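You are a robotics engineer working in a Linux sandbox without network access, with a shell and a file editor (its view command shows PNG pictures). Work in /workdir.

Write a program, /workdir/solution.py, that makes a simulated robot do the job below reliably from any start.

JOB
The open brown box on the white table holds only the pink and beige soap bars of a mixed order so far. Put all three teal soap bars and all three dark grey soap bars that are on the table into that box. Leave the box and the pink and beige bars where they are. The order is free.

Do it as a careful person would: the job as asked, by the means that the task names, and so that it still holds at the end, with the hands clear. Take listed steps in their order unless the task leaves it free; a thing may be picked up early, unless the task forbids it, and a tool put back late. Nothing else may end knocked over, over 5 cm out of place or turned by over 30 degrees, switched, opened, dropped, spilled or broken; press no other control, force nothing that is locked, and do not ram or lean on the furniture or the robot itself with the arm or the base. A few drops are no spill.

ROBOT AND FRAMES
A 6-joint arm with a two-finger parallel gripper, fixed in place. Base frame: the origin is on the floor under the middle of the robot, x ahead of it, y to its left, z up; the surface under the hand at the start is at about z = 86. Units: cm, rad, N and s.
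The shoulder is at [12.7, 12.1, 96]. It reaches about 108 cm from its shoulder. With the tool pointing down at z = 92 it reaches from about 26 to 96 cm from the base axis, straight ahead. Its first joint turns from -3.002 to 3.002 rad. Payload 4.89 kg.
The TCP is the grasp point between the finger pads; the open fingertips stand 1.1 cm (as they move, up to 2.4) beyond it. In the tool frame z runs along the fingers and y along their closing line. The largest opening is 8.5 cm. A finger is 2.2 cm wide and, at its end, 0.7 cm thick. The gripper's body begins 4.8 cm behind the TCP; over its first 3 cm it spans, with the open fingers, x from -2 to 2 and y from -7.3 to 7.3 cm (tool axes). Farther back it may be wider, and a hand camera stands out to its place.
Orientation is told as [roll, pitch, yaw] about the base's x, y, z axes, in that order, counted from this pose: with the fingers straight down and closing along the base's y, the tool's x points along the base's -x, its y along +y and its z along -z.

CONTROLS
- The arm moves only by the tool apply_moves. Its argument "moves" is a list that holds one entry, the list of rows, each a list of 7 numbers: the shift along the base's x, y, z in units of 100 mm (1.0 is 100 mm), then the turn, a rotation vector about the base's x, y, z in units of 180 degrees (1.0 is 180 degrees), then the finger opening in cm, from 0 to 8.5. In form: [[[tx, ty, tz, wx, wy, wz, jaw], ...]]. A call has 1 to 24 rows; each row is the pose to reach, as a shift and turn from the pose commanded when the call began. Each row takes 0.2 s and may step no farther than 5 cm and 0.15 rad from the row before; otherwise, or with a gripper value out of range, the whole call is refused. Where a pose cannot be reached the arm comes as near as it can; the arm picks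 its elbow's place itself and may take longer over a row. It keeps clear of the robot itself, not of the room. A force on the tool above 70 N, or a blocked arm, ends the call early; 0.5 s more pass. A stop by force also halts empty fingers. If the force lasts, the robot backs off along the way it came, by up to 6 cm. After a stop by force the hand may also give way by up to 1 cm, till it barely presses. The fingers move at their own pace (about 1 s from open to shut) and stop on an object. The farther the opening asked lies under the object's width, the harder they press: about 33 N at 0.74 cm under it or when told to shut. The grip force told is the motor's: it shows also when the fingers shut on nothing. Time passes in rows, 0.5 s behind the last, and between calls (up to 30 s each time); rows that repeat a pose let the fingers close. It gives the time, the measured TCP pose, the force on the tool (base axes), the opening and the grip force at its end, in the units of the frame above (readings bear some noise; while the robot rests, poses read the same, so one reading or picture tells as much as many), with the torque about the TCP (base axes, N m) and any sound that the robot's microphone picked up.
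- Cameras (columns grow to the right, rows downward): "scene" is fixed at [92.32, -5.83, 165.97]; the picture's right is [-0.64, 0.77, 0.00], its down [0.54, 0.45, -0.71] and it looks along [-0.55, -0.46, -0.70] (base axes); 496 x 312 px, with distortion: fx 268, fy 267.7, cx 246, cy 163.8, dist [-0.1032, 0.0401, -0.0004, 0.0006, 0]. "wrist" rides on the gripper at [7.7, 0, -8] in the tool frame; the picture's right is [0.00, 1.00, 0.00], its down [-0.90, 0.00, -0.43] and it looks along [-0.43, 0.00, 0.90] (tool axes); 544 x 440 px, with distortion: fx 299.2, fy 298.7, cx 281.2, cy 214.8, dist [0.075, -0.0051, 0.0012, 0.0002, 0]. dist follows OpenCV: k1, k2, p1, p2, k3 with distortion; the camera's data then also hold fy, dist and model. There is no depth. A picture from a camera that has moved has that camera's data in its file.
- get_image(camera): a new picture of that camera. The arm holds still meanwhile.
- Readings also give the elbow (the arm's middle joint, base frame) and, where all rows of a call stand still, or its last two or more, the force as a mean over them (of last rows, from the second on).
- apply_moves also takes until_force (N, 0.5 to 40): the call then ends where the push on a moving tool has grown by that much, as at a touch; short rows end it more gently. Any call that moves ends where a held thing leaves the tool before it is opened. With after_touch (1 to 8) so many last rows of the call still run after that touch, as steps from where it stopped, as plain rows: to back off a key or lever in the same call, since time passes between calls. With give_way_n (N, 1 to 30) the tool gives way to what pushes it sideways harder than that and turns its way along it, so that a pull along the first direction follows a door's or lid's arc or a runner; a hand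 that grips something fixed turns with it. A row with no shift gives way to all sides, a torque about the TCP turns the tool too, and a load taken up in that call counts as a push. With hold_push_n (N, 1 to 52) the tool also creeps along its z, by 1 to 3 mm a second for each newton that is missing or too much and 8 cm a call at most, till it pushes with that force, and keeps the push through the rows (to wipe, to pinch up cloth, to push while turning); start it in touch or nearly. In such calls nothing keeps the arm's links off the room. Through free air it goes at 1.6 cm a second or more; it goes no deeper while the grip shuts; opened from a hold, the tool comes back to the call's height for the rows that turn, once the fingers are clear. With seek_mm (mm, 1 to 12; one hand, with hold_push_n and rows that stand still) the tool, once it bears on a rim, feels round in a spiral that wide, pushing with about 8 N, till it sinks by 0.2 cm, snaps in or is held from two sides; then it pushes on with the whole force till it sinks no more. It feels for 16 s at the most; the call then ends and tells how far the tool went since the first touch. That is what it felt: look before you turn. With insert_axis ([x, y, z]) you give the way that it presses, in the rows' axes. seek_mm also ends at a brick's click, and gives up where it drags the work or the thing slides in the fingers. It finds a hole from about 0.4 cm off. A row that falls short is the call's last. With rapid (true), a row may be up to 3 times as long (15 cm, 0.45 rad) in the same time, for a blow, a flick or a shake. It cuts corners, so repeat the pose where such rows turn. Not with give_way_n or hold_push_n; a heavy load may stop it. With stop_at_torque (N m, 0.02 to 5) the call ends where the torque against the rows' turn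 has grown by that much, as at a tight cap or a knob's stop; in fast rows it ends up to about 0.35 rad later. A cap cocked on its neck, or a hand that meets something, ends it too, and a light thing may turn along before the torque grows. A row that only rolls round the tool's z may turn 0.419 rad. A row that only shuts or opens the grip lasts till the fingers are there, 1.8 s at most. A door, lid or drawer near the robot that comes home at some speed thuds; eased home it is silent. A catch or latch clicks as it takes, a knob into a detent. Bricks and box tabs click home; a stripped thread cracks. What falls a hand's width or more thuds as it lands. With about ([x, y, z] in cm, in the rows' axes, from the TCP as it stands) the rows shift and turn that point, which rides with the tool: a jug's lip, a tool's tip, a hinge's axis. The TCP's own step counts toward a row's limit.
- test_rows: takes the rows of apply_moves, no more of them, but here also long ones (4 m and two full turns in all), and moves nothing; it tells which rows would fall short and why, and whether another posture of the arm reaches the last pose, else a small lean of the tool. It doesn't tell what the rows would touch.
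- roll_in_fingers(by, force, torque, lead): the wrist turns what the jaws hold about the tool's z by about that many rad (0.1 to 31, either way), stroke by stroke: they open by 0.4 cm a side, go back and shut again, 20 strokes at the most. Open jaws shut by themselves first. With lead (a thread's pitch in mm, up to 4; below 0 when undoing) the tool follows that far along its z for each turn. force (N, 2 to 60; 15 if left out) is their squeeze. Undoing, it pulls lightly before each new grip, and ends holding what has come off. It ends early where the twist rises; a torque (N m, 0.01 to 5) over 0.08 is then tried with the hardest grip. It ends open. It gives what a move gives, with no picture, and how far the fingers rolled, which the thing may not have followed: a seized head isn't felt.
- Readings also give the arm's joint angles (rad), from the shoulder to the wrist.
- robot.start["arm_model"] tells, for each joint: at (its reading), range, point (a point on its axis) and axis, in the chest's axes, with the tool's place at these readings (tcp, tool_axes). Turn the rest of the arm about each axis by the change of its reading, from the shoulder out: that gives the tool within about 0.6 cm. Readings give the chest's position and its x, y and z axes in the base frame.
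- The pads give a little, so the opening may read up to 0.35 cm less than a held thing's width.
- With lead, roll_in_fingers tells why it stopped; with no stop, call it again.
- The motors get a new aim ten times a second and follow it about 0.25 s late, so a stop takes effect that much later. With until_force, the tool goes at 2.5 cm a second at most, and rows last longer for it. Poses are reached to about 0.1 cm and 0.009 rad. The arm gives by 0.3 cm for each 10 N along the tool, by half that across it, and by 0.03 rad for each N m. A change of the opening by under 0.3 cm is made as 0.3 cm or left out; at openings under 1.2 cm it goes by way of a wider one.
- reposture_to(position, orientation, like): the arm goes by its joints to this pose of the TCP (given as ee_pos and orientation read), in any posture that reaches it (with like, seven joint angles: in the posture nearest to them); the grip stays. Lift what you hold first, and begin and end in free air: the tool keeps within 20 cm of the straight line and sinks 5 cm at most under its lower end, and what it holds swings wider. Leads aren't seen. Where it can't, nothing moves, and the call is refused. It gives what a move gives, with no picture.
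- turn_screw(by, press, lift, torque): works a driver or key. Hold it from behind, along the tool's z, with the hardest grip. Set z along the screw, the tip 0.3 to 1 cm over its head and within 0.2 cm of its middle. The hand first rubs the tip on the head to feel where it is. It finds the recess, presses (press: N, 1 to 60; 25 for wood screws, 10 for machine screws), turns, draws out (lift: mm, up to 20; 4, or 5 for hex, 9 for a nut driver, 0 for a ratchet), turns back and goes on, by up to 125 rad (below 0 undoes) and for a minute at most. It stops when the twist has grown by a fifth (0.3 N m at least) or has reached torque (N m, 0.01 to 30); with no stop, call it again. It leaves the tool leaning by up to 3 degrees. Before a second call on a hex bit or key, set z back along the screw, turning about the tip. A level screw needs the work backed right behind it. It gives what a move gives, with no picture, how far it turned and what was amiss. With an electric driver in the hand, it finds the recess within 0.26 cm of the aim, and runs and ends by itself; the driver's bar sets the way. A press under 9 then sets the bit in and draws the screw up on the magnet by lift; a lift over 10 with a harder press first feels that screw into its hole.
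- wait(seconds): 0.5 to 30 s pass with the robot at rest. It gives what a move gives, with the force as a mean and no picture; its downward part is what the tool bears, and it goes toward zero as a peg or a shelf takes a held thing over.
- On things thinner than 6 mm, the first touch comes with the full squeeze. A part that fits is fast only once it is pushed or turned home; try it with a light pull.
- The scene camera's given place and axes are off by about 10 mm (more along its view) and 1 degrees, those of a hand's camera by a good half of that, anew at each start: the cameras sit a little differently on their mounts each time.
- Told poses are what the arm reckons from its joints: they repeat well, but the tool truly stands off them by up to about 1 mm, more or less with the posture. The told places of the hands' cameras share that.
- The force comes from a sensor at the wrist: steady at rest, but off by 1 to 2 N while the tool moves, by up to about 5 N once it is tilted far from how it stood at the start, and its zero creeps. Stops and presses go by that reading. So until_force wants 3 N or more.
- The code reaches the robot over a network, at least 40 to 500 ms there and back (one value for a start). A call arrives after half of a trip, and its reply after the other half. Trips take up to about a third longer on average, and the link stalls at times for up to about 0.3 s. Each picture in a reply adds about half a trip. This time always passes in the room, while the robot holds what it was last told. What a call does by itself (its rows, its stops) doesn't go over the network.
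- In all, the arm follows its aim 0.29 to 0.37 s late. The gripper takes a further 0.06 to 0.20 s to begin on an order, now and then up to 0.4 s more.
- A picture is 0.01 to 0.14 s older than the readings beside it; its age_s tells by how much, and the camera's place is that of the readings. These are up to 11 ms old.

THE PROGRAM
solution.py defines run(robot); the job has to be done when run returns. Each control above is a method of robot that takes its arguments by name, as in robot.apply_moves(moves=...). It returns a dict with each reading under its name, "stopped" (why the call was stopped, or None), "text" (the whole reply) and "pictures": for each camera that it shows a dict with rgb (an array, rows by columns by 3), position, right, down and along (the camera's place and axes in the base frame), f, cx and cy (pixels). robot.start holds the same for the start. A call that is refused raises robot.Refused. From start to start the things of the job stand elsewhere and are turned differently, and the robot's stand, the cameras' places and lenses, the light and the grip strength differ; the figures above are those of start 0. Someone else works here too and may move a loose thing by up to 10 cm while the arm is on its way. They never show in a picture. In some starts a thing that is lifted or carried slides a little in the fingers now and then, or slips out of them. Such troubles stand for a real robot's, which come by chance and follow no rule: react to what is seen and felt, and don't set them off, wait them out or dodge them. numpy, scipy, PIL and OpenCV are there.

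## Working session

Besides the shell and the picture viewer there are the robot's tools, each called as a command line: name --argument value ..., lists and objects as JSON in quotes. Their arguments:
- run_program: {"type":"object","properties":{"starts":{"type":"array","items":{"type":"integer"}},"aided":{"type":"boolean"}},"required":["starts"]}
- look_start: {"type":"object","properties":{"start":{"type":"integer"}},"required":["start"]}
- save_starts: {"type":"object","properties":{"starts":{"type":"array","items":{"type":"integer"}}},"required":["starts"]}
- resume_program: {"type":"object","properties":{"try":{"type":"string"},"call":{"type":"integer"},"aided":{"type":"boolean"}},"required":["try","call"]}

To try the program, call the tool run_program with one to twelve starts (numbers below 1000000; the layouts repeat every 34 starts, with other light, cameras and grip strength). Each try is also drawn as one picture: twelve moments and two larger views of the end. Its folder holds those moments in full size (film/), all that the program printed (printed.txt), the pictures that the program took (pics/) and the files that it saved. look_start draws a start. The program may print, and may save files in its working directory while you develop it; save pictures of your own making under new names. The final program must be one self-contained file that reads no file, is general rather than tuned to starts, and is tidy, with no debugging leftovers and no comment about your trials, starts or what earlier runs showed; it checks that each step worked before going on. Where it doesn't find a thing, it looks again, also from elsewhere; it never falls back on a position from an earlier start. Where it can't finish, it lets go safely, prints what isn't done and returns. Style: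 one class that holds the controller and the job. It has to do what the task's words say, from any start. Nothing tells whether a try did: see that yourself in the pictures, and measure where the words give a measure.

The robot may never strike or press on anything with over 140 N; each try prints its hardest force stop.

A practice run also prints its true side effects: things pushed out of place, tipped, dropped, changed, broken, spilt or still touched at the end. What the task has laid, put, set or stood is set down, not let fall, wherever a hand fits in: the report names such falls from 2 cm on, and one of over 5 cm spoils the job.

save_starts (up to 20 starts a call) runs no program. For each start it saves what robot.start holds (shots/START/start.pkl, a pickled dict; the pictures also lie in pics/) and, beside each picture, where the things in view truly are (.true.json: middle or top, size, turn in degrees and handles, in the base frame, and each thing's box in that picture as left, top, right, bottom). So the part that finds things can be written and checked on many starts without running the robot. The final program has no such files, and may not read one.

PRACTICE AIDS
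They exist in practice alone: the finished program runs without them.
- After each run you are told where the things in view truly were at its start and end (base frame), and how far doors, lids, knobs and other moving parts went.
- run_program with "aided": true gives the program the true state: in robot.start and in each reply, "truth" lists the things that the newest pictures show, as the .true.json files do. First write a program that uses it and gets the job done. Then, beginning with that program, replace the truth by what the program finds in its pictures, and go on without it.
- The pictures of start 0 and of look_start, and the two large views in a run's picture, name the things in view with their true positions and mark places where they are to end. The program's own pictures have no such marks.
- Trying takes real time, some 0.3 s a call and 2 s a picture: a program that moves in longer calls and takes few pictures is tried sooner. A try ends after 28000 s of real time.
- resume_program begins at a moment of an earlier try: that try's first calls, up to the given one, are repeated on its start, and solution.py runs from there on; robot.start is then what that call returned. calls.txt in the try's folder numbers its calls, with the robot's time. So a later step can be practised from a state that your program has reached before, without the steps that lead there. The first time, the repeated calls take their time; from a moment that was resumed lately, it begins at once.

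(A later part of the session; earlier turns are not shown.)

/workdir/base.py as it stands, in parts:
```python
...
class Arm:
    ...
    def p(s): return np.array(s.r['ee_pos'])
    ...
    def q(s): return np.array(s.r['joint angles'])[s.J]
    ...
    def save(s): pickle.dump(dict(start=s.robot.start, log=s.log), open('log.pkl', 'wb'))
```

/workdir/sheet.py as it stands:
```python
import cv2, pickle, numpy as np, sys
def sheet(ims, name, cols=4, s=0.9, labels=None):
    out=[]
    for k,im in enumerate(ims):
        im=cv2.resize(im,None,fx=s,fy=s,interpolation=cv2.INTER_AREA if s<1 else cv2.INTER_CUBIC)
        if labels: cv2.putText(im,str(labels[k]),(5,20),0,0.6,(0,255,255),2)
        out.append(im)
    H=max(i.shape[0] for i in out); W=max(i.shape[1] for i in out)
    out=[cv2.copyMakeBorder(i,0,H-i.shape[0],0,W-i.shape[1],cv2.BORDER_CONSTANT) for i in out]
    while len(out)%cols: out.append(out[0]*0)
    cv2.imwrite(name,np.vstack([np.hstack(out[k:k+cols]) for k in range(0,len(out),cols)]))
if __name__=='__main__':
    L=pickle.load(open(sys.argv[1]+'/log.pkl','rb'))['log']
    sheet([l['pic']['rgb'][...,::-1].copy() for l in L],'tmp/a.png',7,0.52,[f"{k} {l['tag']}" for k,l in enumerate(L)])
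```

View /workdir/tmp/a.png

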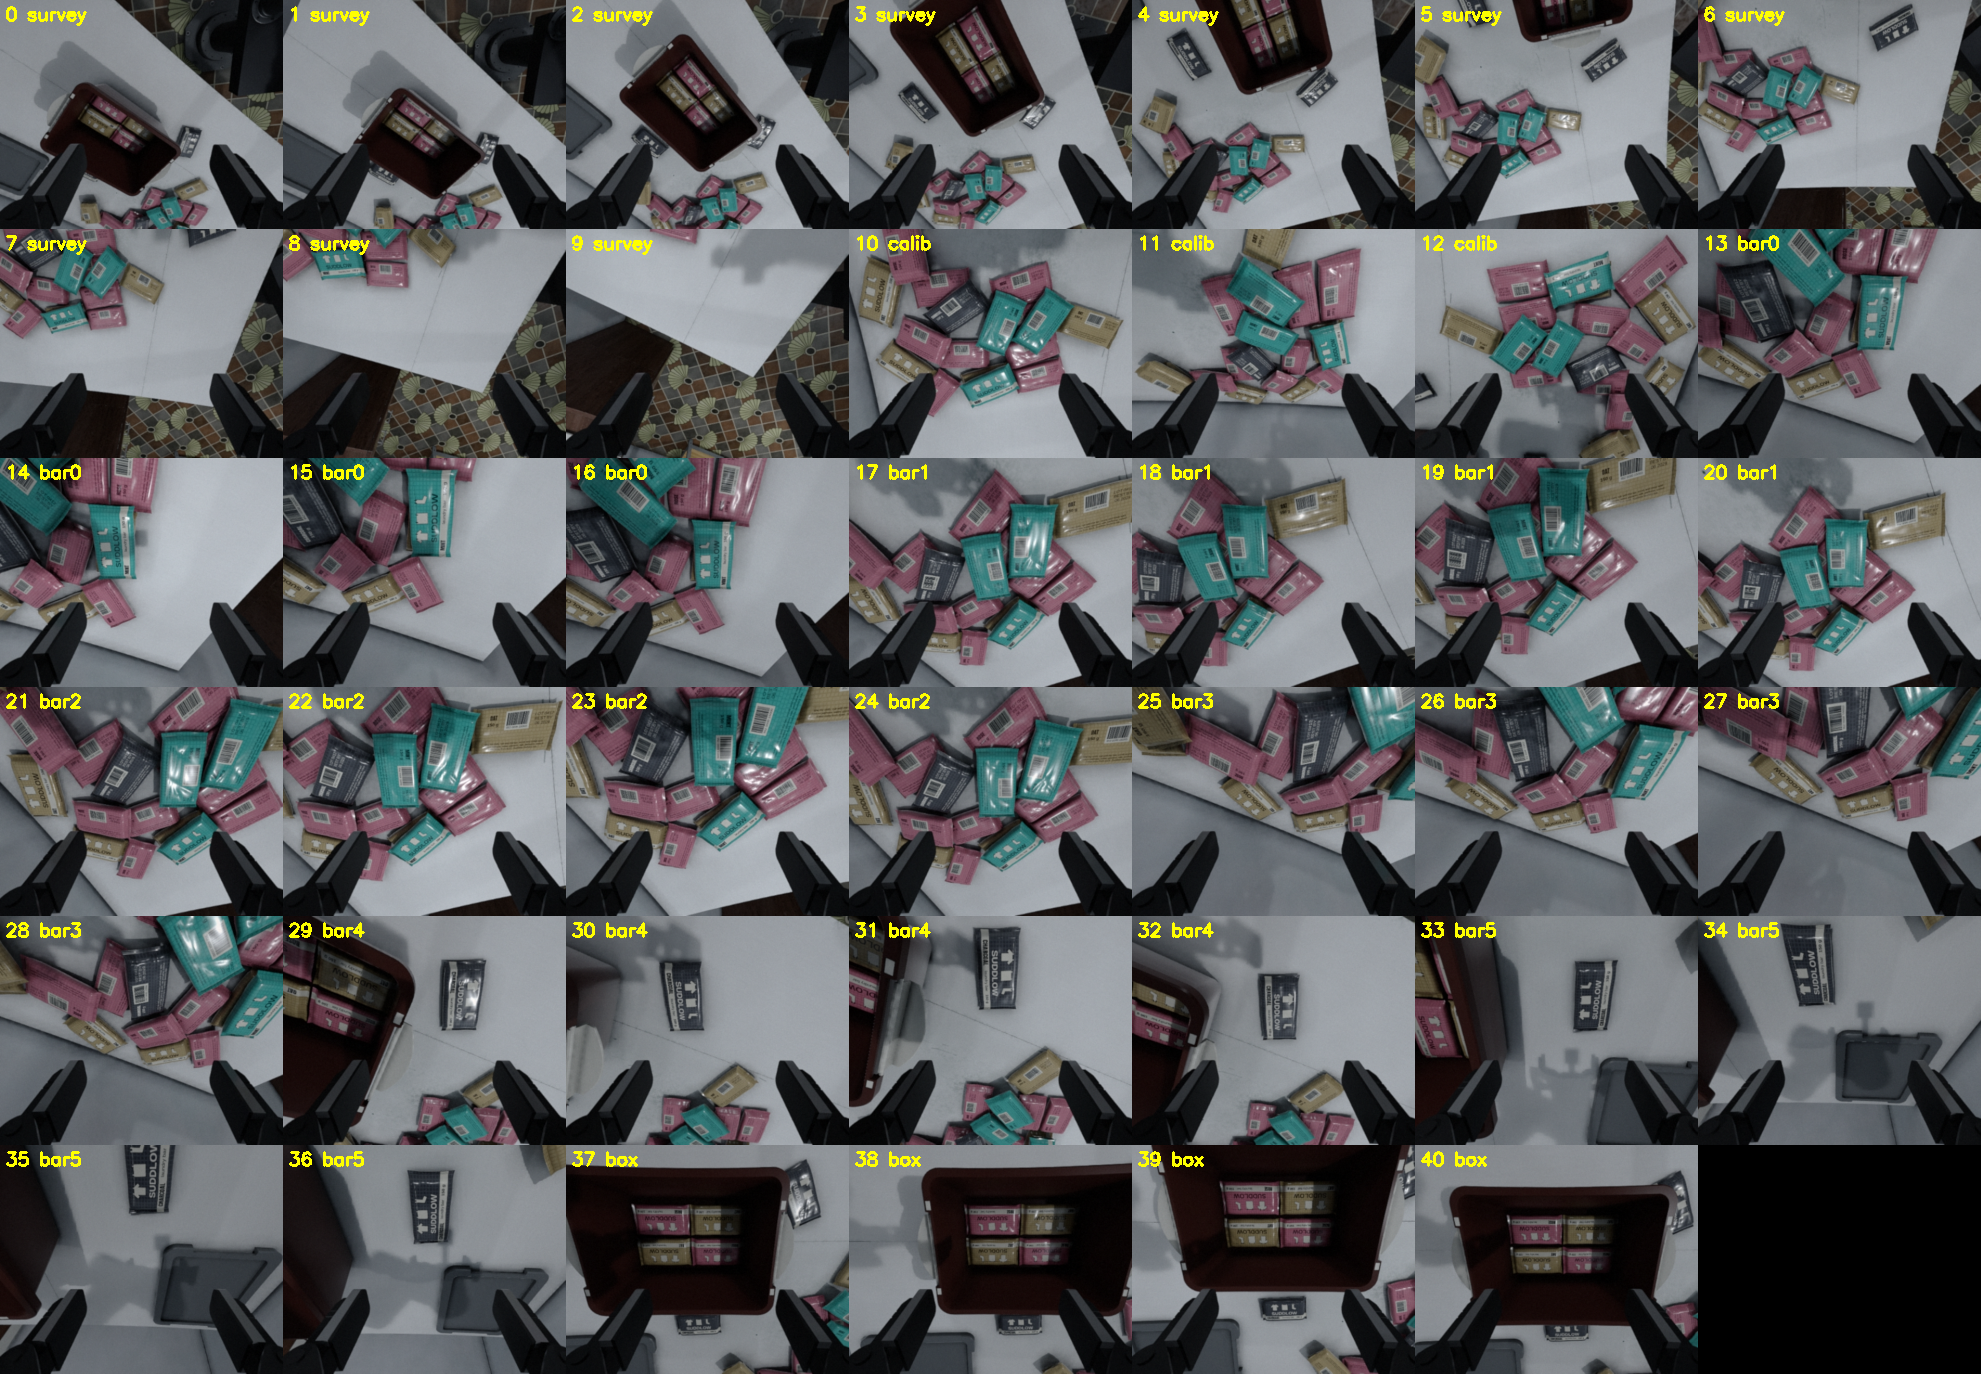

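```bash
cd /workdir; cat > cal.py <<'E'
import cv2, pickle, numpy as np, sys, time
from types import SimpleNamespace as NS
from scipy.optimize import least_squares
from scipy.spatial.transform import Rotation as Rot
FING=[np.array([[-5,335],[30,330],[100,252],[160,250],[168,310],[112,430],[95,445],[-5,445]]),
      np.array([[549,335],[520,330],[440,252],[385,252],[378,310],[430,430],[450,445],[549,445]])]
def mkview(p):
    K=np.array([[p['f'],0,p['cx']],[0,p['fy'],p['cy']],[0,0,1]])
    rgb=cv2.undistort(np.ascontiguousarray(p['rgb']),K,np.array(p['dist']))
    m=np.full(rgb.shape[:2],255,np.uint8)
    if rgb.shape[0]==440: cv2.fillPoly(m,FING,0)
    m=cv2.undistort(m,K,np.array(p['dist']))>250
    R=Rot.from_matrix(np.column_stack([p['right'],p['down'],p['along']])).as_matrix()
    return NS(rgb=rgb,K=K,R0=R,c0=np.array(p['position'],float),R=R,c=np.array(p['position'],float),valid=m)
def apply(v,x):
    v.R=v.R0@Rot.from_rotvec(x[3:6]).as_matrix(); v.c=v.c0+v.R0@x[:3]
def feats(v):
    g=cv2.cvtColor(v.rgb,cv2.COLOR_RGB2GRAY)
    g=np.sqrt(g/255.).__mul__(255).astype(np.uint8)
    kp,d=cv2.SIFT_create(1500,contrastThreshold=0.02,enable_precise_upscale=True).detectAndCompute(g,cv2.erode(v.valid.astype(np.uint8),np.ones((7,7))))
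    uv=np.array([k.pt for k in kp]); r=np.c_[uv,np.ones(len(uv))]@np.linalg.inv(v.K).T
    v.rays=r/np.linalg.norm(r,axis=1)[:,None]; v.desc=d; v.uv=uv
def meet(c1,d1,c2,d2):
    n=np.cross(d1,d2); nn=np.maximum((n*n).sum(1),1e-9); b=c2-c1
    t1=(np.cross(b,d2)*n).sum(1)/nn; t2=(np.cross(b,d1)*n).sum(1)/nn
    gap=(b*n).sum(1)/np.sqrt(nn)
    return (c1+d1*t1[:,None]+c2+d2*t2[:,None])/2, gap/np.maximum(np.hypot(t1,t2),1)
def matches(V):
    out=[]
    for i in range(len(V)):
        for j in range(i+1,len(V)):
            a,b=V[i],V[j]
            if np.linalg.norm(a.c-b.c)<3: continue
            m=cv2.BFMatcher().knnMatch(a.desc,b.desc,k=2)
            ij=np.array([(p.queryIdx,p.trainIdx) for p,q in m if p.distance<0.8*q.distance]).reshape(-1,2)
            if not len(ij): continue
            P,e=meet(a.c[None],a.rays[ij[:,0]]@a.R.T,b.c[None],b.rays[ij[:,1]]@b.R.T)
            ok=(np.abs(e)<0.05)&(P[:,2]>82)&(P[:,2]<103)
            if ok.sum()>=8: out+=[(i,j,*a.rays[p],*b.rays[q]) for p,q in ij[ok]]
    return np.array(out)
def solve(V,M,perview=False):
    I,J=M[:,0].astype(int),M[:,1].astype(int); n=len(V)
    R0=np.array([v.R0 for v in V]); c0=np.array([v.c0 for v in V])
    def geo(x):
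        X=np.tile(x[:6],(n,1))
        if perview: X=X+x[6:].reshape(n,6)
        R=R0@Rot.from_rotvec(X[:,3:]).as_matrix(); c=c0+np.einsum('nij,nj->ni',R0,X[:,:3])
        return meet(c[I],np.einsum('nij,nj->ni',R[I],M[:,2:5]),c[J],np.einsum('nij,nj->ni',R[J],M[:,5:8]))
    sig=np.r_[[.5]*3,[.01]*3, np.tile([.03]*3+[.0007]*3,n) if perview else []]
    x=np.zeros(len(sig))
    for s in (4,1.5,0.6):
        def f(x):
            e=geo(x)[1]*300/s
            return np.r_[np.sign(e)*np.sqrt(np.log1p(e*e)),x/sig*0.7]
        r=least_squares(f,x,x_scale=sig,max_nfev=15); x=r.x
    P,e=geo(x)
    return x,P,e*300,np.sqrt(np.diag(np.linalg.inv(r.jac.T@r.jac)))[:6]
if __name__=='__main__':
  np.set_printoptions(precision=3,suppress=True,linewidth=150)
  for run in sys.argv[1:]:
    L=pickle.load(open(run+'/log.pkl','rb'))['log']
    A=[mkview(l['pic']) for l in L]
    for v in A: feats(v)
    for name,sel in (('survey',['survey']),('calib',['calib']),('s+c',['survey','calib']),('bars',['bar0','bar1','bar2','bar3']),('all',['survey','calib','bar0','bar1','bar2','bar3','box'])):
        V=[v for v,l in zip(A,L) if l['tag'] in sel]
        t=time.time(); M=matches(V)
        if len(M)==0: continue
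        for pv in (False,True):
            if pv and name=='all': continue
            x,P,e,sd=solve(V,M,pv)
            g=np.abs(e)<0.7
            z=P[g,2]; top=z[(z>89.6)&(z<91)]; low=z[(z>87.5)&(z<88.8)]
            print(run,name,pv,len(V),len(M),x[:3],np.degrees(x[3:6]),'med',np.median(np.abs(e)).round(2),'z',np.median(low).round(2),np.median(top).round(2),sd[:3],round(time.time()-t,1))
E
python3 cal.py runs/005_start4 runs/005_start3 runs/005_start19
```

```text
runs/005_start4 survey False 11 2197 [-0.264 -0.423  1.121] [ 0.077 -0.17   0.371] med 0.21 z 88.28 89.6 [0.297 0.388 0.375] 0.4
runs/005_start4 survey True 11 2197 [0.077 0.208 0.281] [ 0.066 -0.092  0.108] med 0.19 z 88.06 90.14 [0.591 0.533 0.623] 0.9
runs/005_start4 calib False 5 535 [ 0.448  0.697 -0.044] [ 0.103 -0.024  0.297] med 0.29 z 88.06 90.22 [0.052 0.049 0.706] 0.1
runs/005_start4 calib True 5 535 [0.323 0.673 0.02 ] [ 0.069  0.193 -0.201] med 0.2 z 88.1 90.27 [0.067 0.065 0.714] 0.3
runs/005_start4 s+c False 16 3533 [0.256 0.689 0.695] [ 0.117  0.321 -0.285] med 0.23 z 88.16 90.22 [0.016 0.015 0.024] 1.0
runs/005_start4 s+c True 16 3533 [0.322 0.676 0.712] [ 0.092  0.237 -0.333] med 0.2 z 88.16 90.22 [0.039 0.049 0.111] 2.3
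runs/005_start4 bars False 16 8039 [ 0.33   1.289 -0.589] [ 0.002  0.21  -0.284] med 0.23 z 88.3 89.81 [0.013 0.148 0.306] 1.2
runs/005_start4 bars True 16 8039 [0.343 0.833 0.364] [ 0.01   0.164 -0.253] med 0.19 z 88.56 90.62 [0.049 0.305 0.634] 4.8
runs/005_start4 all False 36 21058 [0.298 0.663 0.766] [ 0.091  0.267 -0.293] med 0.24 z 88.13 90.22 [0.004 0.007 0.009] 5.4
runs/005_start3 survey False 10 1950 [0.436 0.385 0.609] [-0.999 -0.547 -0.265] med 0.22 z 88.5 90.6 [0.195 0.349 0.392] 0.4
runs/005_start3 survey True 10 1950 [0.335 0.416 0.279] [-0.964 -0.421 -0.082] med 0.21 z 88.47 90.5 [0.432 0.494 0.588] 1.0
runs/005_start3 calib False 3 113 [ 0.124  0.069 -0.004] [-0.924 -0.703  0.269] med 0.21 z 88.12 90.28 [0.118 0.144 0.713] 0.1
runs/005_start3 calib True 3 113 [0.119 0.084 0.005] [-0.883 -0.695  0.237] med 0.2 z 88.11 90.26 [0.123 0.163 0.714] 0.1
runs/005_start3 s+c False 13 2397 [ 0.03  -0.008  0.819] [-1.017 -0.538 -0.022] med 0.24 z 88.09 90.17 [0.024 0.026 0.048] 0.6
runs/005_start3 s+c True 13 2397 [0.071 0.01  0.8  ] [-1.018 -0.581 -0.035] med 0.22 z 88.09 90.21 [0.05  0.076 0.167] 1.7
runs/005_start3 bars False 16 9431 [ 0.04  -0.02   0.775] [-1.052 -0.538 -0.043] med 0.22 z 88.15 90.21 [0.012 0.015 0.016] 1.3
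runs/005_start3 bars True 16 9431 [ 0.041 -0.012  0.828] [-0.975 -0.576 -0.065] med 0.19 z 88.1 90.17 [0.06  0.103 0.143] 6.0
runs/005_start3 all False 33 18974 [0.029 0.004 0.768] [-1.025 -0.525 -0.021] med 0.22 z 88.15 90.22 [0.005 0.007 0.008] 4.5
runs/005_start19 survey False 9 1267 [-0.097 -0.068 -0.044] [ 0.166 -0.192  0.105] med 0.26 z 87.79 89.82 [0.679 0.53  0.568] 0.3
runs/005_start19 survey True 9 1267 [-0.012  0.026  0.024] [ 0.172 -0.2   -0.012] med 0.24 z 87.83 89.84 [0.707 0.563 0.692] 0.7
runs/005_start19 s+c False 10 1405 [-0.594 -0.098 -0.272] [ 0.148 -0.262  0.105] med 0.26 z 87.74 89.83 [0.112 0.261 0.496] 0.4
runs/005_start19 s+c True 10 1405 [-0.586 -0.103 -0.264] [ 0.156 -0.26   0.105] med 0.24 z 87.73 89.8 [0.151 0.32  0.609] 0.9
runs/005_start19 bars False 14 5851 [-0.546  0.073 -0.653] [ 0.079 -0.233 -0.046] med 0.27 z 88.08 90.15 [0.017 0.024 0.013] 1.0
runs/005_start19 bars True 14 5851 [-0.517  0.082 -0.643] [ 0.121 -0.285 -0.068] med 0.25 z 88.08 90.15 [0.059 0.101 0.1  ] 3.9
runs/005_start19 all False 28 10186 [-0.547  0.099 -0.674] [ 0.108 -0.207 -0.013] med 0.27 z 88.09 90.17 [0.008 0.013 0.011] 3.5
```

```bash
cd /workdir; cat > st.py <<'E'
from cal import *
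from sheet import sheet
import os, itertools
def load(run):
    D=pickle.load(open(run+'/log.pkl','rb')); L=D['log']
    A=[mkview(l['pic']) for l in L]
    for v,l in zip(A,L): v.tag=l['tag']; v.last=l['last']
    f=run+'/x.npy'
    if not os.path.exists(f):
        for v in A: feats(v)
        np.save(f,solve(A,matches(A))[0])
    x=np.load(f)
    for v in A: apply(v,x)
    return A,D['start']
def homog(v,g,z):
    G=np.array([[g.cell,0,g.x0],[0,g.cell,g.y0],[0,0,z]])-np.outer(v.c,[0,0,1])
    return v.K@v.R.T@G
def warp(im,v,g,z,interp=cv2.INTER_LINEAR):
    return cv2.warpPerspective(im,homog(v,g,z),(g.w,g.h),flags=interp|cv2.WARP_INVERSE_MAP)
def sgm(C,p1,p2):
    S=np.zeros_like(C)
    for ax in (0,1):
        A=np.moveaxis(C,ax,0); T=np.moveaxis(S,ax,0)
        for order in (range(len(A)),range(len(A)-1,-1,-1)):
            L=np.zeros_like(A[0])
            for i in order:
                L-=L.min(1,keepdims=True)
                B=np.minimum(L,p2)
                B[:,1:]=np.minimum(B[:,1:],L[:,:-1]+p1); B[:,:-1]=np.minimum(B[:,:-1],L[:,1:]+p1)
                L=A[i]+B; T[i]+=L
    return S
def sweep(V,lo,hi,cell,zs,pairs=None,win=5,p1=0.15,p2=2.0,wc=1.0):
    g=NS(x0=lo[0],y0=lo[1],cell=cell,w=int((hi[0]-lo[0])/cell),h=int((hi[1]-lo[1])/cell))
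    F=[]
    for v in V:
        im=cv2.GaussianBlur(v.rgb.astype(np.float32),(0,0),0.7)
        s=np.sqrt(im+4); 
        F.append(np.dstack([s,v.valid.astype(np.float32)]))
    pairs=pairs or list(itertools.combinations(range(len(V)),2))
    C=np.zeros((g.h,g.w,len(zs)),np.float32)
    box=lambda a: cv2.blur(a,(win,win))
    for k,z in enumerate(zs):
        W=[]
        for f,v in zip(F,V):
            w=warp(f,v,g,z); ok=(box(w[...,3])>0.99)
            y=(w[...,0]+w[...,1]+w[...,2])/3; m=box(y); var=np.maximum(box(y*y)-m*m,0)
            W.append((y,m,var,ok,w[...,0]-w[...,1],w[...,2]-w[...,1]))
        tot=np.zeros((g.h,g.w),np.float32); n=tot.copy()
        for i,j in pairs:
            a,b=W[i],W[j]; ok=a[3]&b[3]
            cov=box(a[0]*b[0])-a[1]*b[1]
            c=(a[2]+b[2]-2*cov)/(a[2]+b[2]+0.02)
            c=np.minimum(c,1.0)+wc*np.minimum((np.abs(a[4]-b[4])+np.abs(a[5]-b[5]))/3+np.abs(a[0]-b[0])/6,1)
            tot+=c*ok; n+=ok
        C[...,k]=(tot+0.05)/(n+0.1)+0.04*min(1,abs(z-86))
    S=sgm(C,p1,p2); k=S.argmin(2); g.z=zs[k]; g.cost=np.take_along_axis(C,k[...,None],2)[...,0]
    X,Y=np.meshgrid(g.x0+cell*np.arange(g.w),g.y0+cell*np.arange(g.h)); P=np.dstack([X,Y,g.z]); g.P=P
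    cols=[]
    for v in V:
        u=(P-v.c)@v.R@v.K.T; u=(u[...,:2]/u[...,2:]).astype(np.float32)
        c=cv2.remap(v.rgb,u,None,cv2.INTER_LINEAR).astype(np.float32); ok=cv2.remap(v.valid.astype(np.uint8),u,None,cv2.INTER_NEAREST)>0
        c[~ok]=np.nan; cols.append(c)
    import warnings
    with warnings.catch_warnings():
        warnings.simplefilter('ignore'); g.rgb=np.nan_to_num(np.nanmedian(cols,0))
    return g
def show(g):
    h=cv2.applyColorMap(np.clip((g.z-85)/8*255,0,255).astype(np.uint8),cv2.COLORMAP_TURBO)
    return [np.clip(g.rgb[...,::-1]*1.3,0,255).astype(np.uint8)[::-1].copy(),h[::-1].copy()]
if __name__=='__main__':
    A,start=load(sys.argv[1]); ims=[]
    for k in range(6):
        V=[v for v in A if v.tag==f'bar{k}']
        c=np.mean([v.last['ee_pos'] for v in V],0)
        t=time.time(); g=sweep(V,c[:2]-13,c[:2]+13,0.1,np.arange(85.4,96,0.2)); print(time.time()-t)
        ims+=show(g)
    sheet(ims,'tmp/a.png',4,1.8)
E
python3 st.py runs/005_start4
```

```text
0.6191182136535645
0.5798165798187256
0.5707104206085205
0.5581607818603516
0.5397932529449463
0.5694246292114258
```

View /workdir/tmp/a.png

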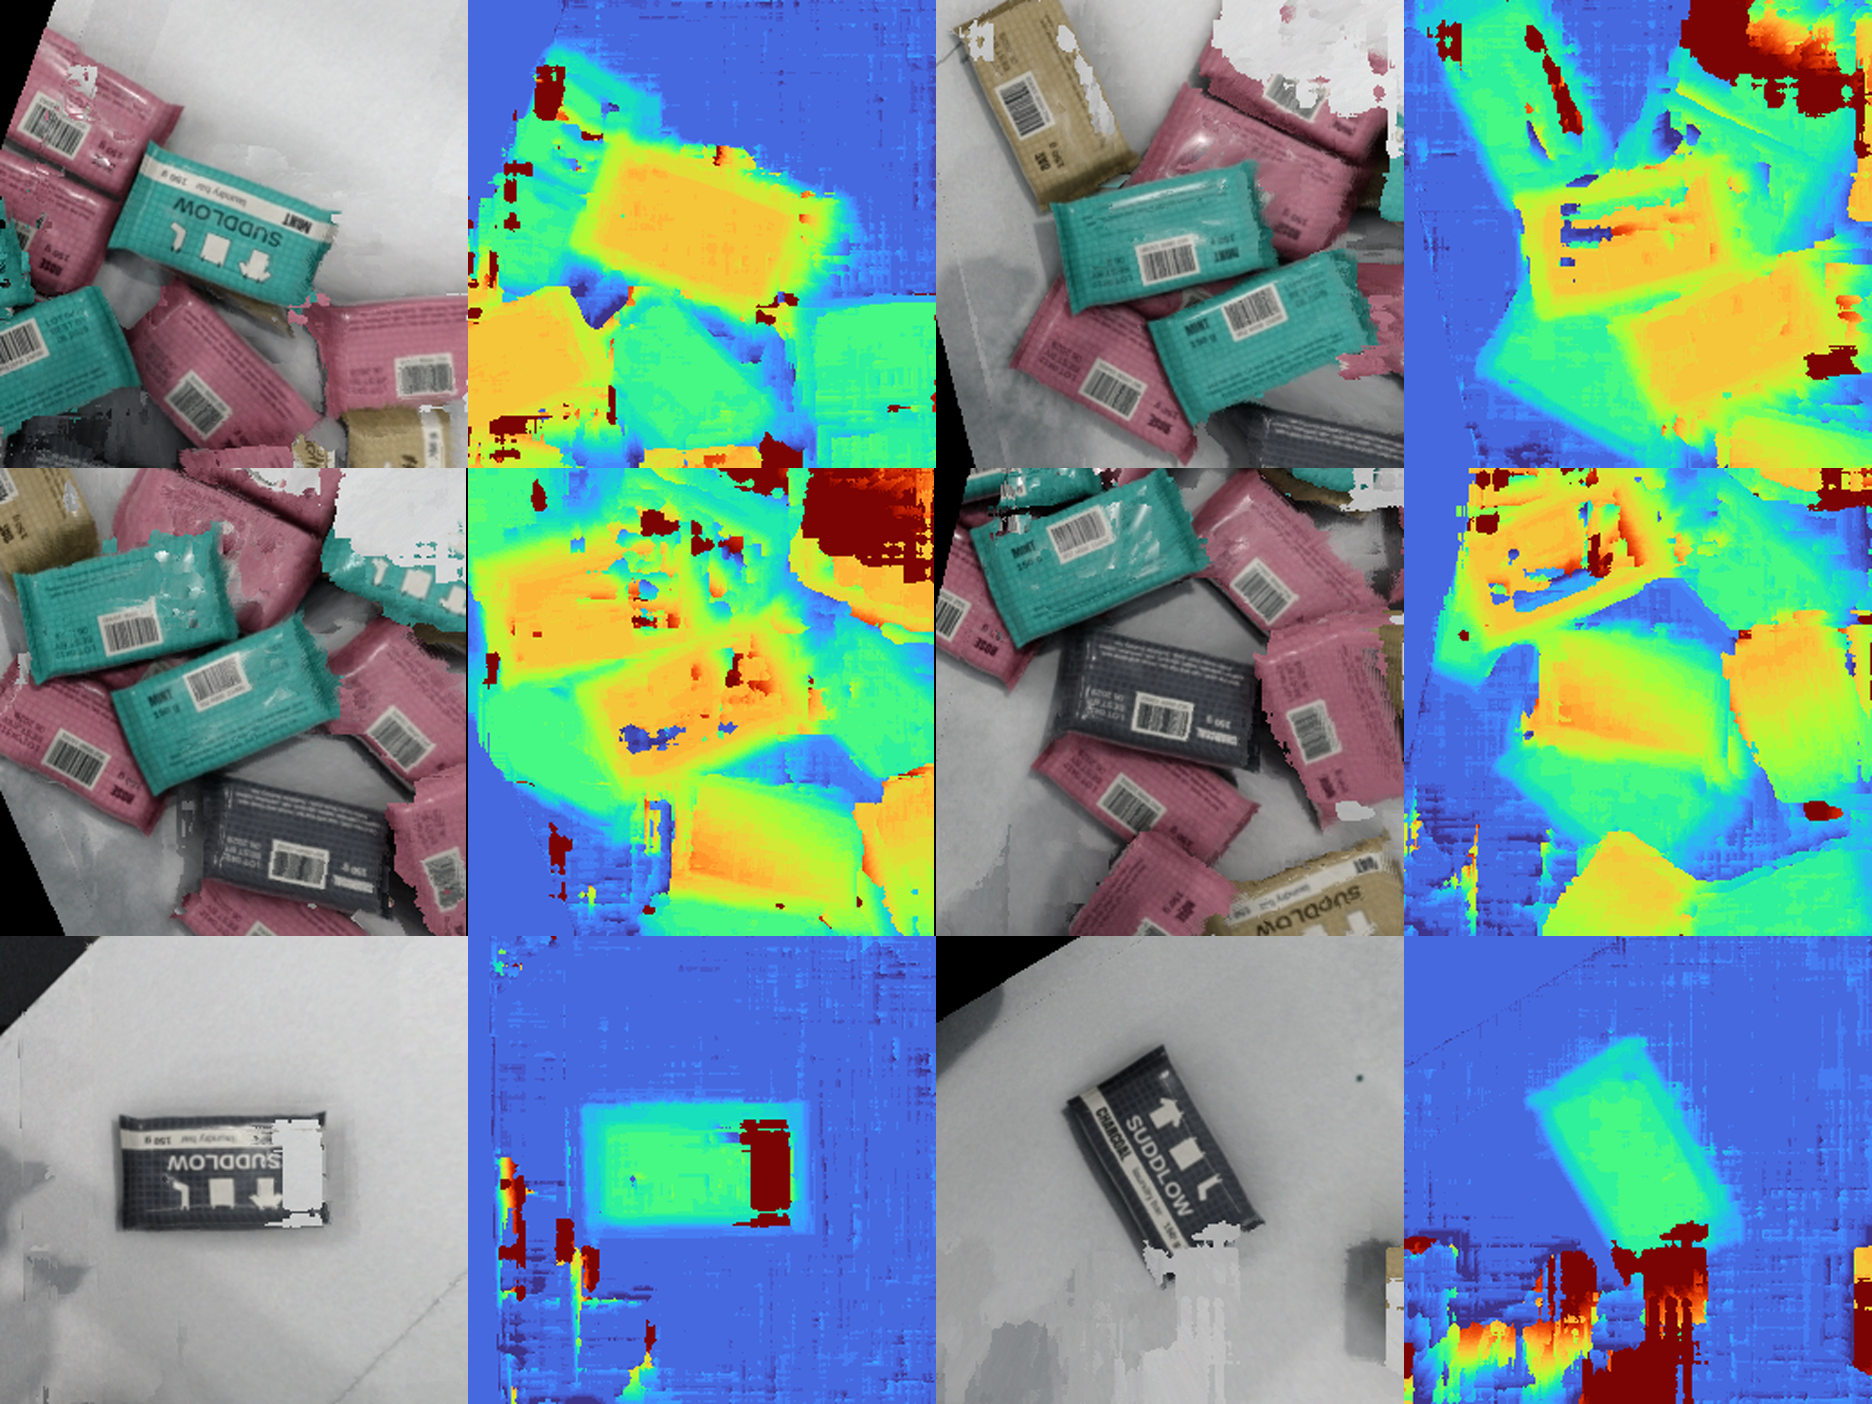

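```bash
cd /workdir; python3 - <<'E'
s=open('st.py').read()
s=s.replace("""            c=(a[2]+b[2]-2*cov)/(a[2]+b[2]+0.02)
            c=np.minimum(c,1.0)+wc*np.minimum((np.abs(a[4]-b[4])+np.abs(a[5]-b[5]))/3+np.abs(a[0]-b[0])/6,1)
""","""            c=np.maximum(cov,0)/np.sqrt((a[2]+eps)*(b[2]+eps))
            c=c*np.exp(-(np.abs(a[4]-b[4])+np.abs(a[5]-b[5]))/2-np.abs(a[1]-b[1])/6)
""").replace("C[...,k]=(tot+0.05)/(n+0.1)+0.04*min(1,abs(z-86))","C[...,k]=-tot/(n*0.7+0.3*len(pairs))+0.04*min(1,abs(z-86))").replace("wc=1.0","eps=0.008").replace("p1=0.15,p2=2.0","p1=0.1,p2=1.5")
open('st.py','w').write(s)
E
python3 st.py runs/005_start4
```

```text
0.5988860130310059
0.5621528625488281
0.5708863735198975
0.5532393455505371
0.5380499362945557
0.595440149307251
```

View /workdir/tmp/a.png

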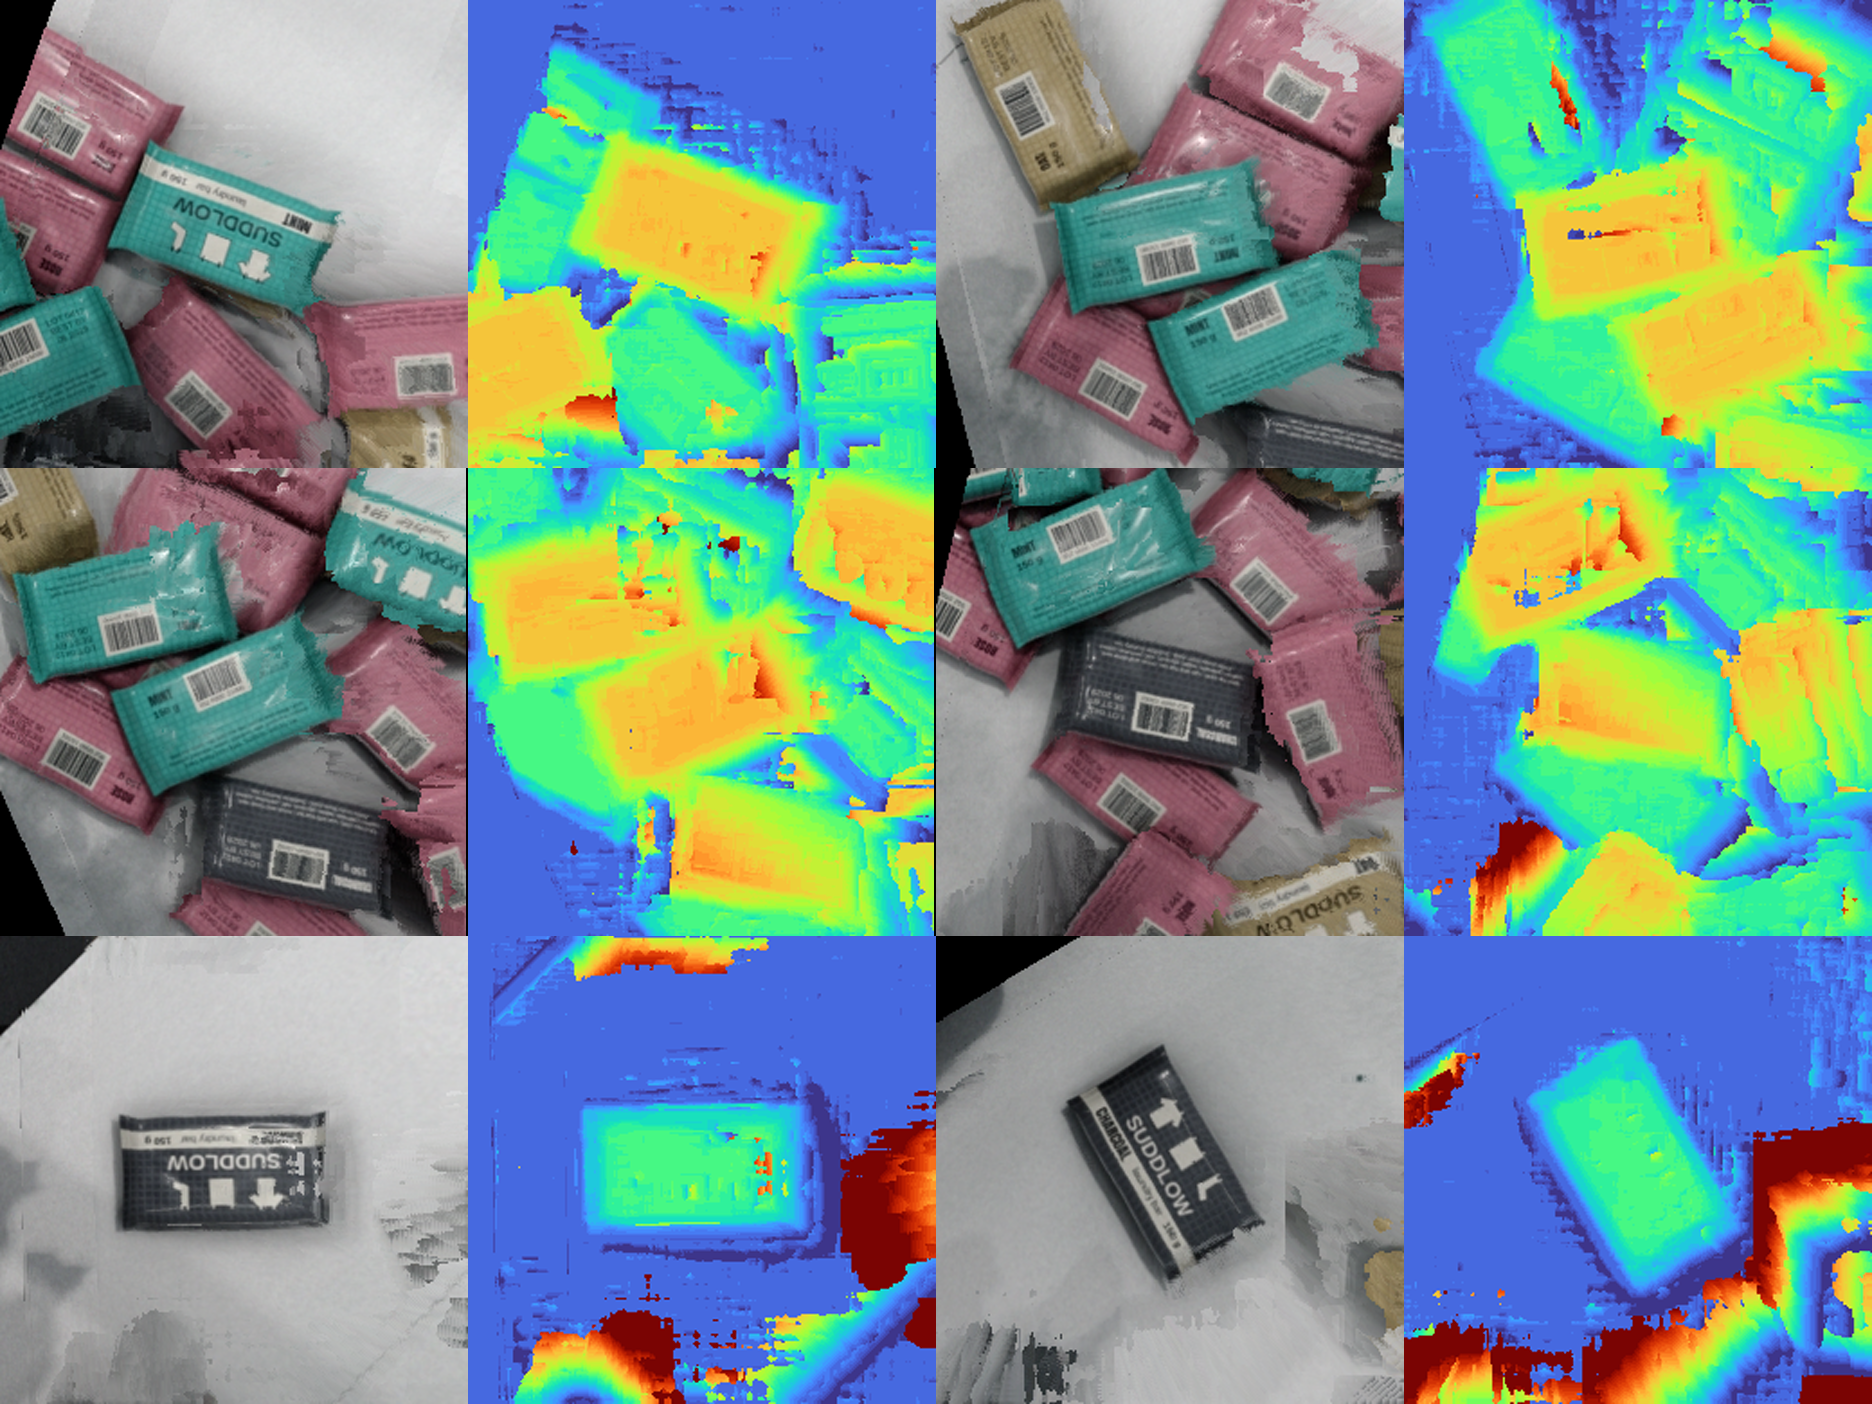

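```bash
cd /workdir; cat > st2.py <<'E'
from st import *
def plane_h(v,z): return v.K@v.R.T@(np.diag([1.,1,z])-np.outer(v.c,[0,0,1]))
def project(v,P):
    u=(P-v.c)@v.R@v.K.T
    return (u[...,:2]/np.maximum(u[...,2:],1e-3)).astype(np.float32)
def prep(v):
    s=np.sqrt(cv2.GaussianBlur(v.rgb.astype(np.float32),(0,0),0.7)+4)
    y=s.mean(2); y=y-cv2.GaussianBlur(y,(0,0),4)
    v.feat=np.dstack([y,s[...,0]-s[...,1],s[...,2]-s[...,1],v.valid.astype(np.float32)])
def depth(v,others,zs,roi,win=7,eps=0.004,p1=0.1,p2=1.5):
    x0,y0,x1,y1=roi; w,h=x1-x0,y1-y0
    T=np.array([[1,0,x0],[0,1,y0],[0,0,1.]])
    box=lambda a: cv2.blur(a,(win,win))
    a=v.feat[y0:y1,x0:x1]; ay=np.ascontiguousarray(a[...,0]); va=box(ay*ay)+eps
    C=np.zeros((h,w,len(zs)),np.float32)
    for k,z in enumerate(zs):
        Hi=np.linalg.inv(plane_h(v,z))@T; tot=0; n=0
        for o in others:
            b=cv2.warpPerspective(o.feat,plane_h(o,z)@Hi,(w,h),flags=cv2.INTER_LINEAR|cv2.WARP_INVERSE_MAP)
            by,b1,b2,ok=cv2.split(b)
            c=np.maximum(box(ay*by),0)/np.sqrt(va*(box(by*by)+eps))-np.minimum(np.abs(a[...,1]-b1)+np.abs(a[...,2]-b2),2)/4
            tot=tot+c*ok; n=n+ok
        C[...,k]=-tot/(0.7*n+0.3*len(others))+0.04*min(1,abs(z-86))
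    k=sgm(C,p1,p2).argmin(2)
    Z=np.full(v.valid.shape,np.nan,np.float32); Z[y0:y1,x0:x1]=zs[k]; Z[~v.valid]=np.nan
    Q=np.zeros(v.valid.shape,np.float32); Q[y0:y1,x0:x1]=-np.take_along_axis(C,k[...,None],2)[...,0]
    return Z,Q
def cloud(V,lo,hi,zs,near=99,tol=0.45):
    for v in V: prep(v)
    for v in V:
        u=project(v,np.array([[x,y,z] for x in (lo[0],hi[0]) for y in (lo[1],hi[1]) for z in (zs[0],zs[-1])]))
        a=np.clip(u.min(0),0,[500,400]).astype(int); b=np.clip(u.max(0),a+20,[544,440]).astype(int)
        O=sorted([o for o in V if o is not v],key=lambda o:np.linalg.norm(o.c-v.c))[:near]
        v.Z,v.Q=depth(v,O,zs,(*a,*b))
        X,Y=np.meshgrid(np.arange(544.),np.arange(440.)); d=np.dstack([X,Y,X*0+1])@np.linalg.inv(v.K).T@v.R.T
        v.P=v.c+d*((v.Z-v.c[2])/d[...,2])[...,None]
    out=[]
    for v in V:
        n=0
        for o in V:
            if o is v: continue
            z=cv2.remap(o.Z,np.nan_to_num(project(o,v.P),nan=-5),None,cv2.INTER_NEAREST,borderValue=np.nan)
            n=n+(np.abs(z-v.Z)<tol)
        ok=n>=2
        out.append(np.c_[v.P[ok],v.rgb[ok],v.Q[ok]])
    return np.vstack(out)
def grid(C,lo,hi,cell):
    g=NS(x0=lo[0],y0=lo[1],cell=cell,w=int((hi[0]-lo[0])/cell),h=int((hi[1]-lo[1])/cell))
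    ij=np.round((C[:,:2]-lo)/cell).astype(int); ok=(ij>=0).all(1)&(ij<[g.w,g.h]).all(1); C=C[ok]; k=ij[ok,1]*g.w+ij[ok,0]
    top=np.zeros(g.w*g.h); np.maximum.at(top,k,C[:,2]); ok=C[:,2]>top[k]-0.7; C=C[ok];k=k[ok]
    n=np.bincount(k,minlength=g.w*g.h)
    M=np.dstack([(np.bincount(k,C[:,c],g.w*g.h)/np.maximum(n,1)).reshape(g.h,g.w) for c in range(2,7)])
    g.z=M[...,0]; g.rgb=M[...,1:4]; g.q=M[...,4]
    return g
if __name__=='__main__':
    A,start=load(sys.argv[1]); ims=[]
    for k in range(6):
        V=[v for v in A if v.tag==f'bar{k}']
        c=np.mean([v.last['ee_pos'] for v in V],0)
        t=time.time(); C=cloud(V,c[:2]-13,c[:2]+13,np.arange(85.4,96,0.2)); g=grid(C,c[:2]-13,c[:2]+13,0.15); print(time.time()-t)
        ims+=show(g)
    sheet(ims,'tmp/a.png',4,2.7)
E
python3 st2.py runs/005_start4
```

```text
3.3581862449645996
2.7831952571868896
3.1709113121032715
3.152465581893921
2.540452003479004
2.8827407360076904
```

View /workdir/tmp/a.png

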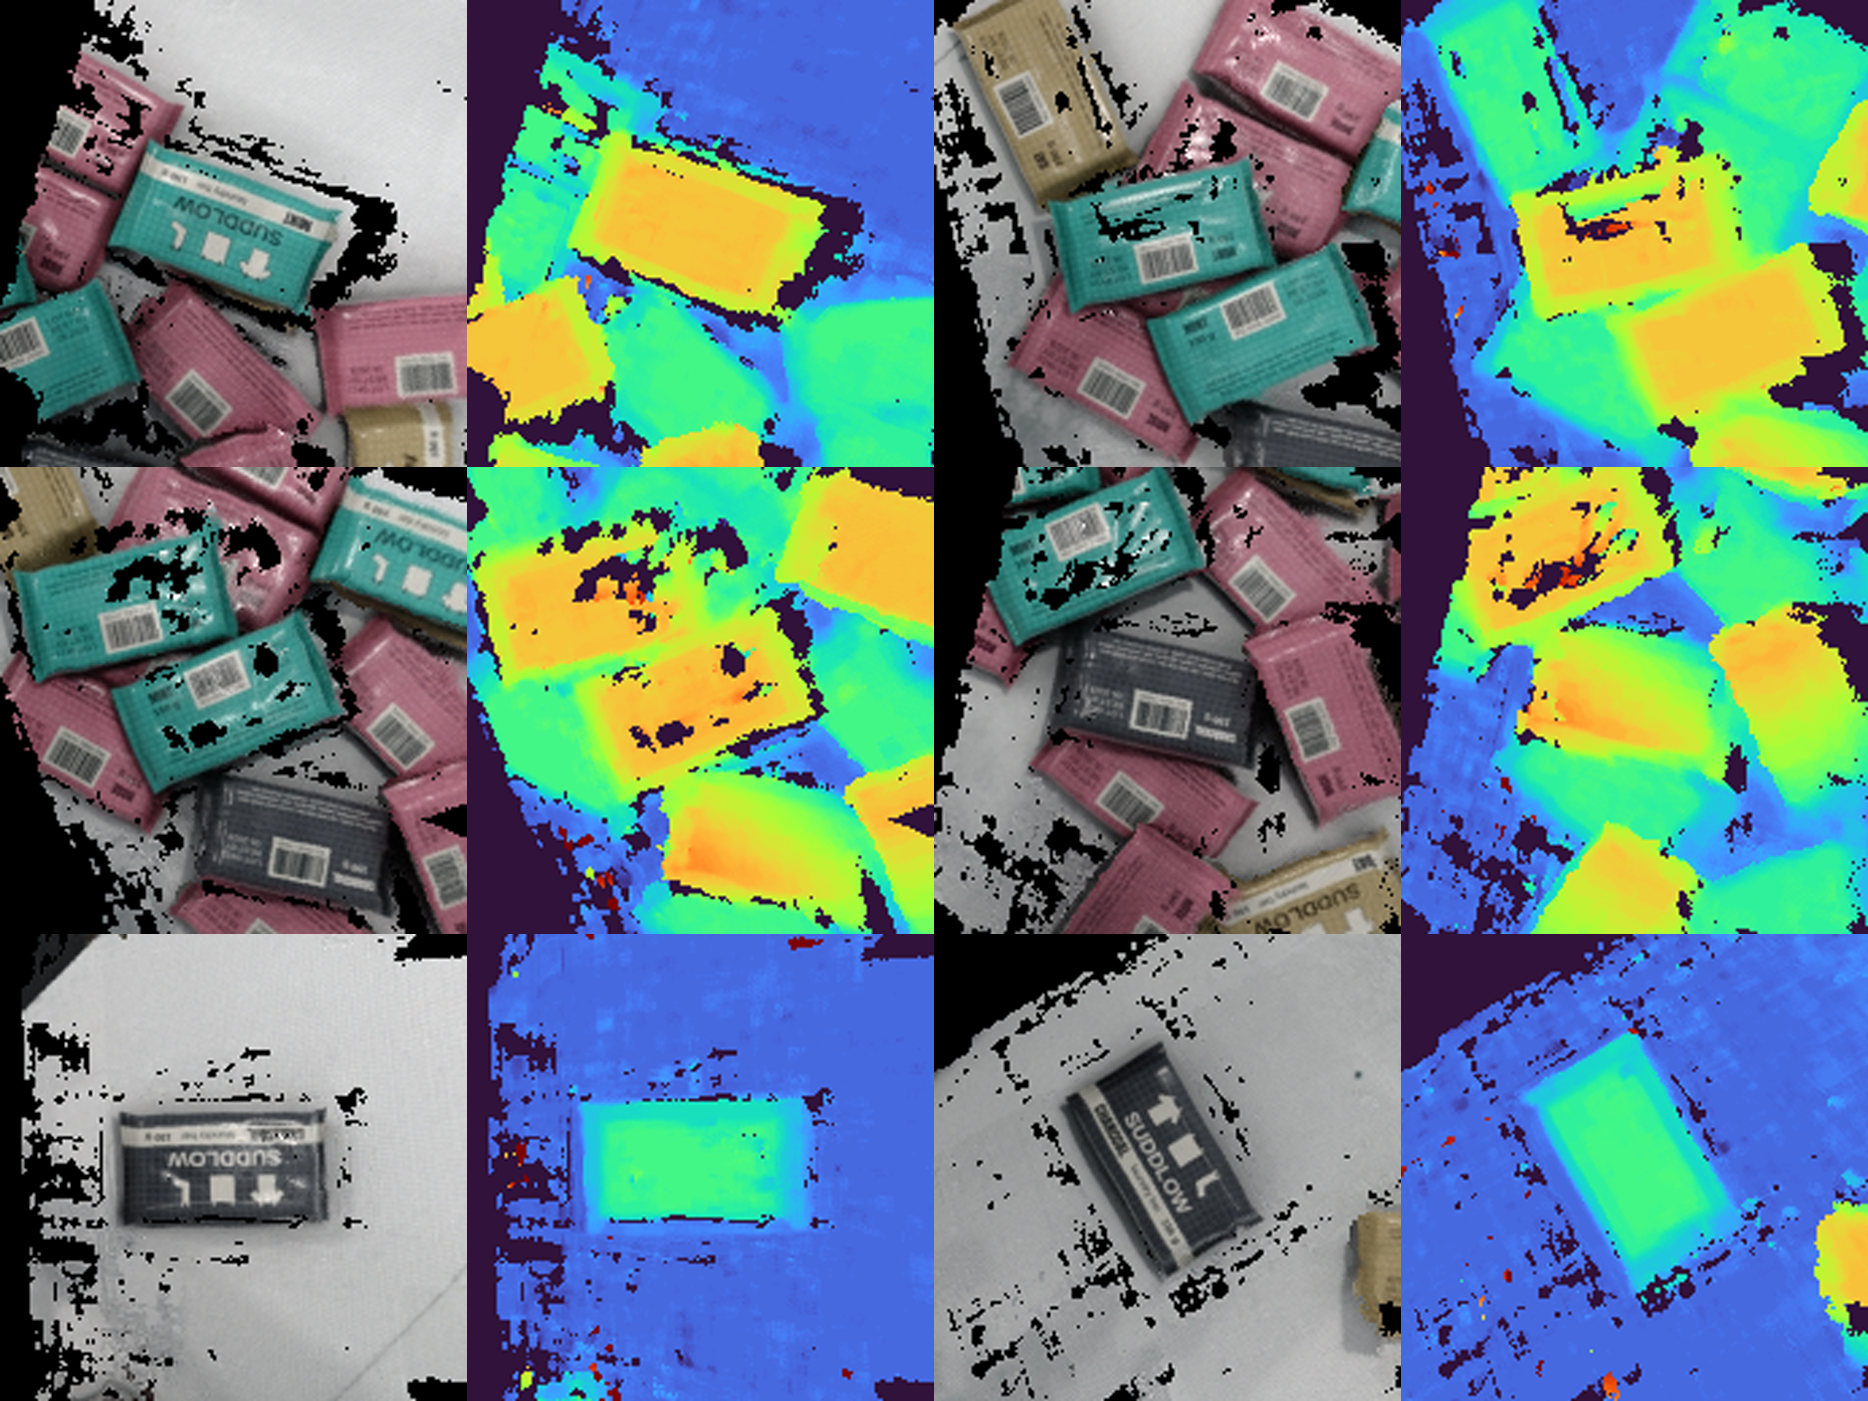

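```bash
cd /workdir; cat > t1.py <<'E'
from st2 import *
ims=[]
for run in sys.argv[1:]:
    A,start=load(run)
    V=[v for v in A if v.tag=='survey']
    lo=np.array([-10.,-100]);hi=np.array([100.,-5])
    t=time.time(); C=cloud(V,lo,hi,np.arange(85.2,101,0.4),near=3,tol=0.85); g=grid(C,lo,hi,0.3); print(time.time()-t)
    ims+=show(g)
    V=[v for v in A if v.tag=='box']
    c=np.mean([v.last['ee_pos'] for v in V],0)
    t=time.time(); C=cloud(V,c[:2]-20,c[:2]+20,np.arange(85.4,101,0.25)); g=grid(C,c[:2]-20,c[:2]+20,0.15); print(time.time()-t)
    ims+=show(g)
sheet(ims,'tmp/a.png',4,1.35)
E
python3 t1.py runs/005_start4 runs/005_start19 runs/005_start3
```

```text
8.051003694534302
3.691753625869751
6.37645149230957
3.7738497257232666
6.775496482849121
3.6817750930786133
```

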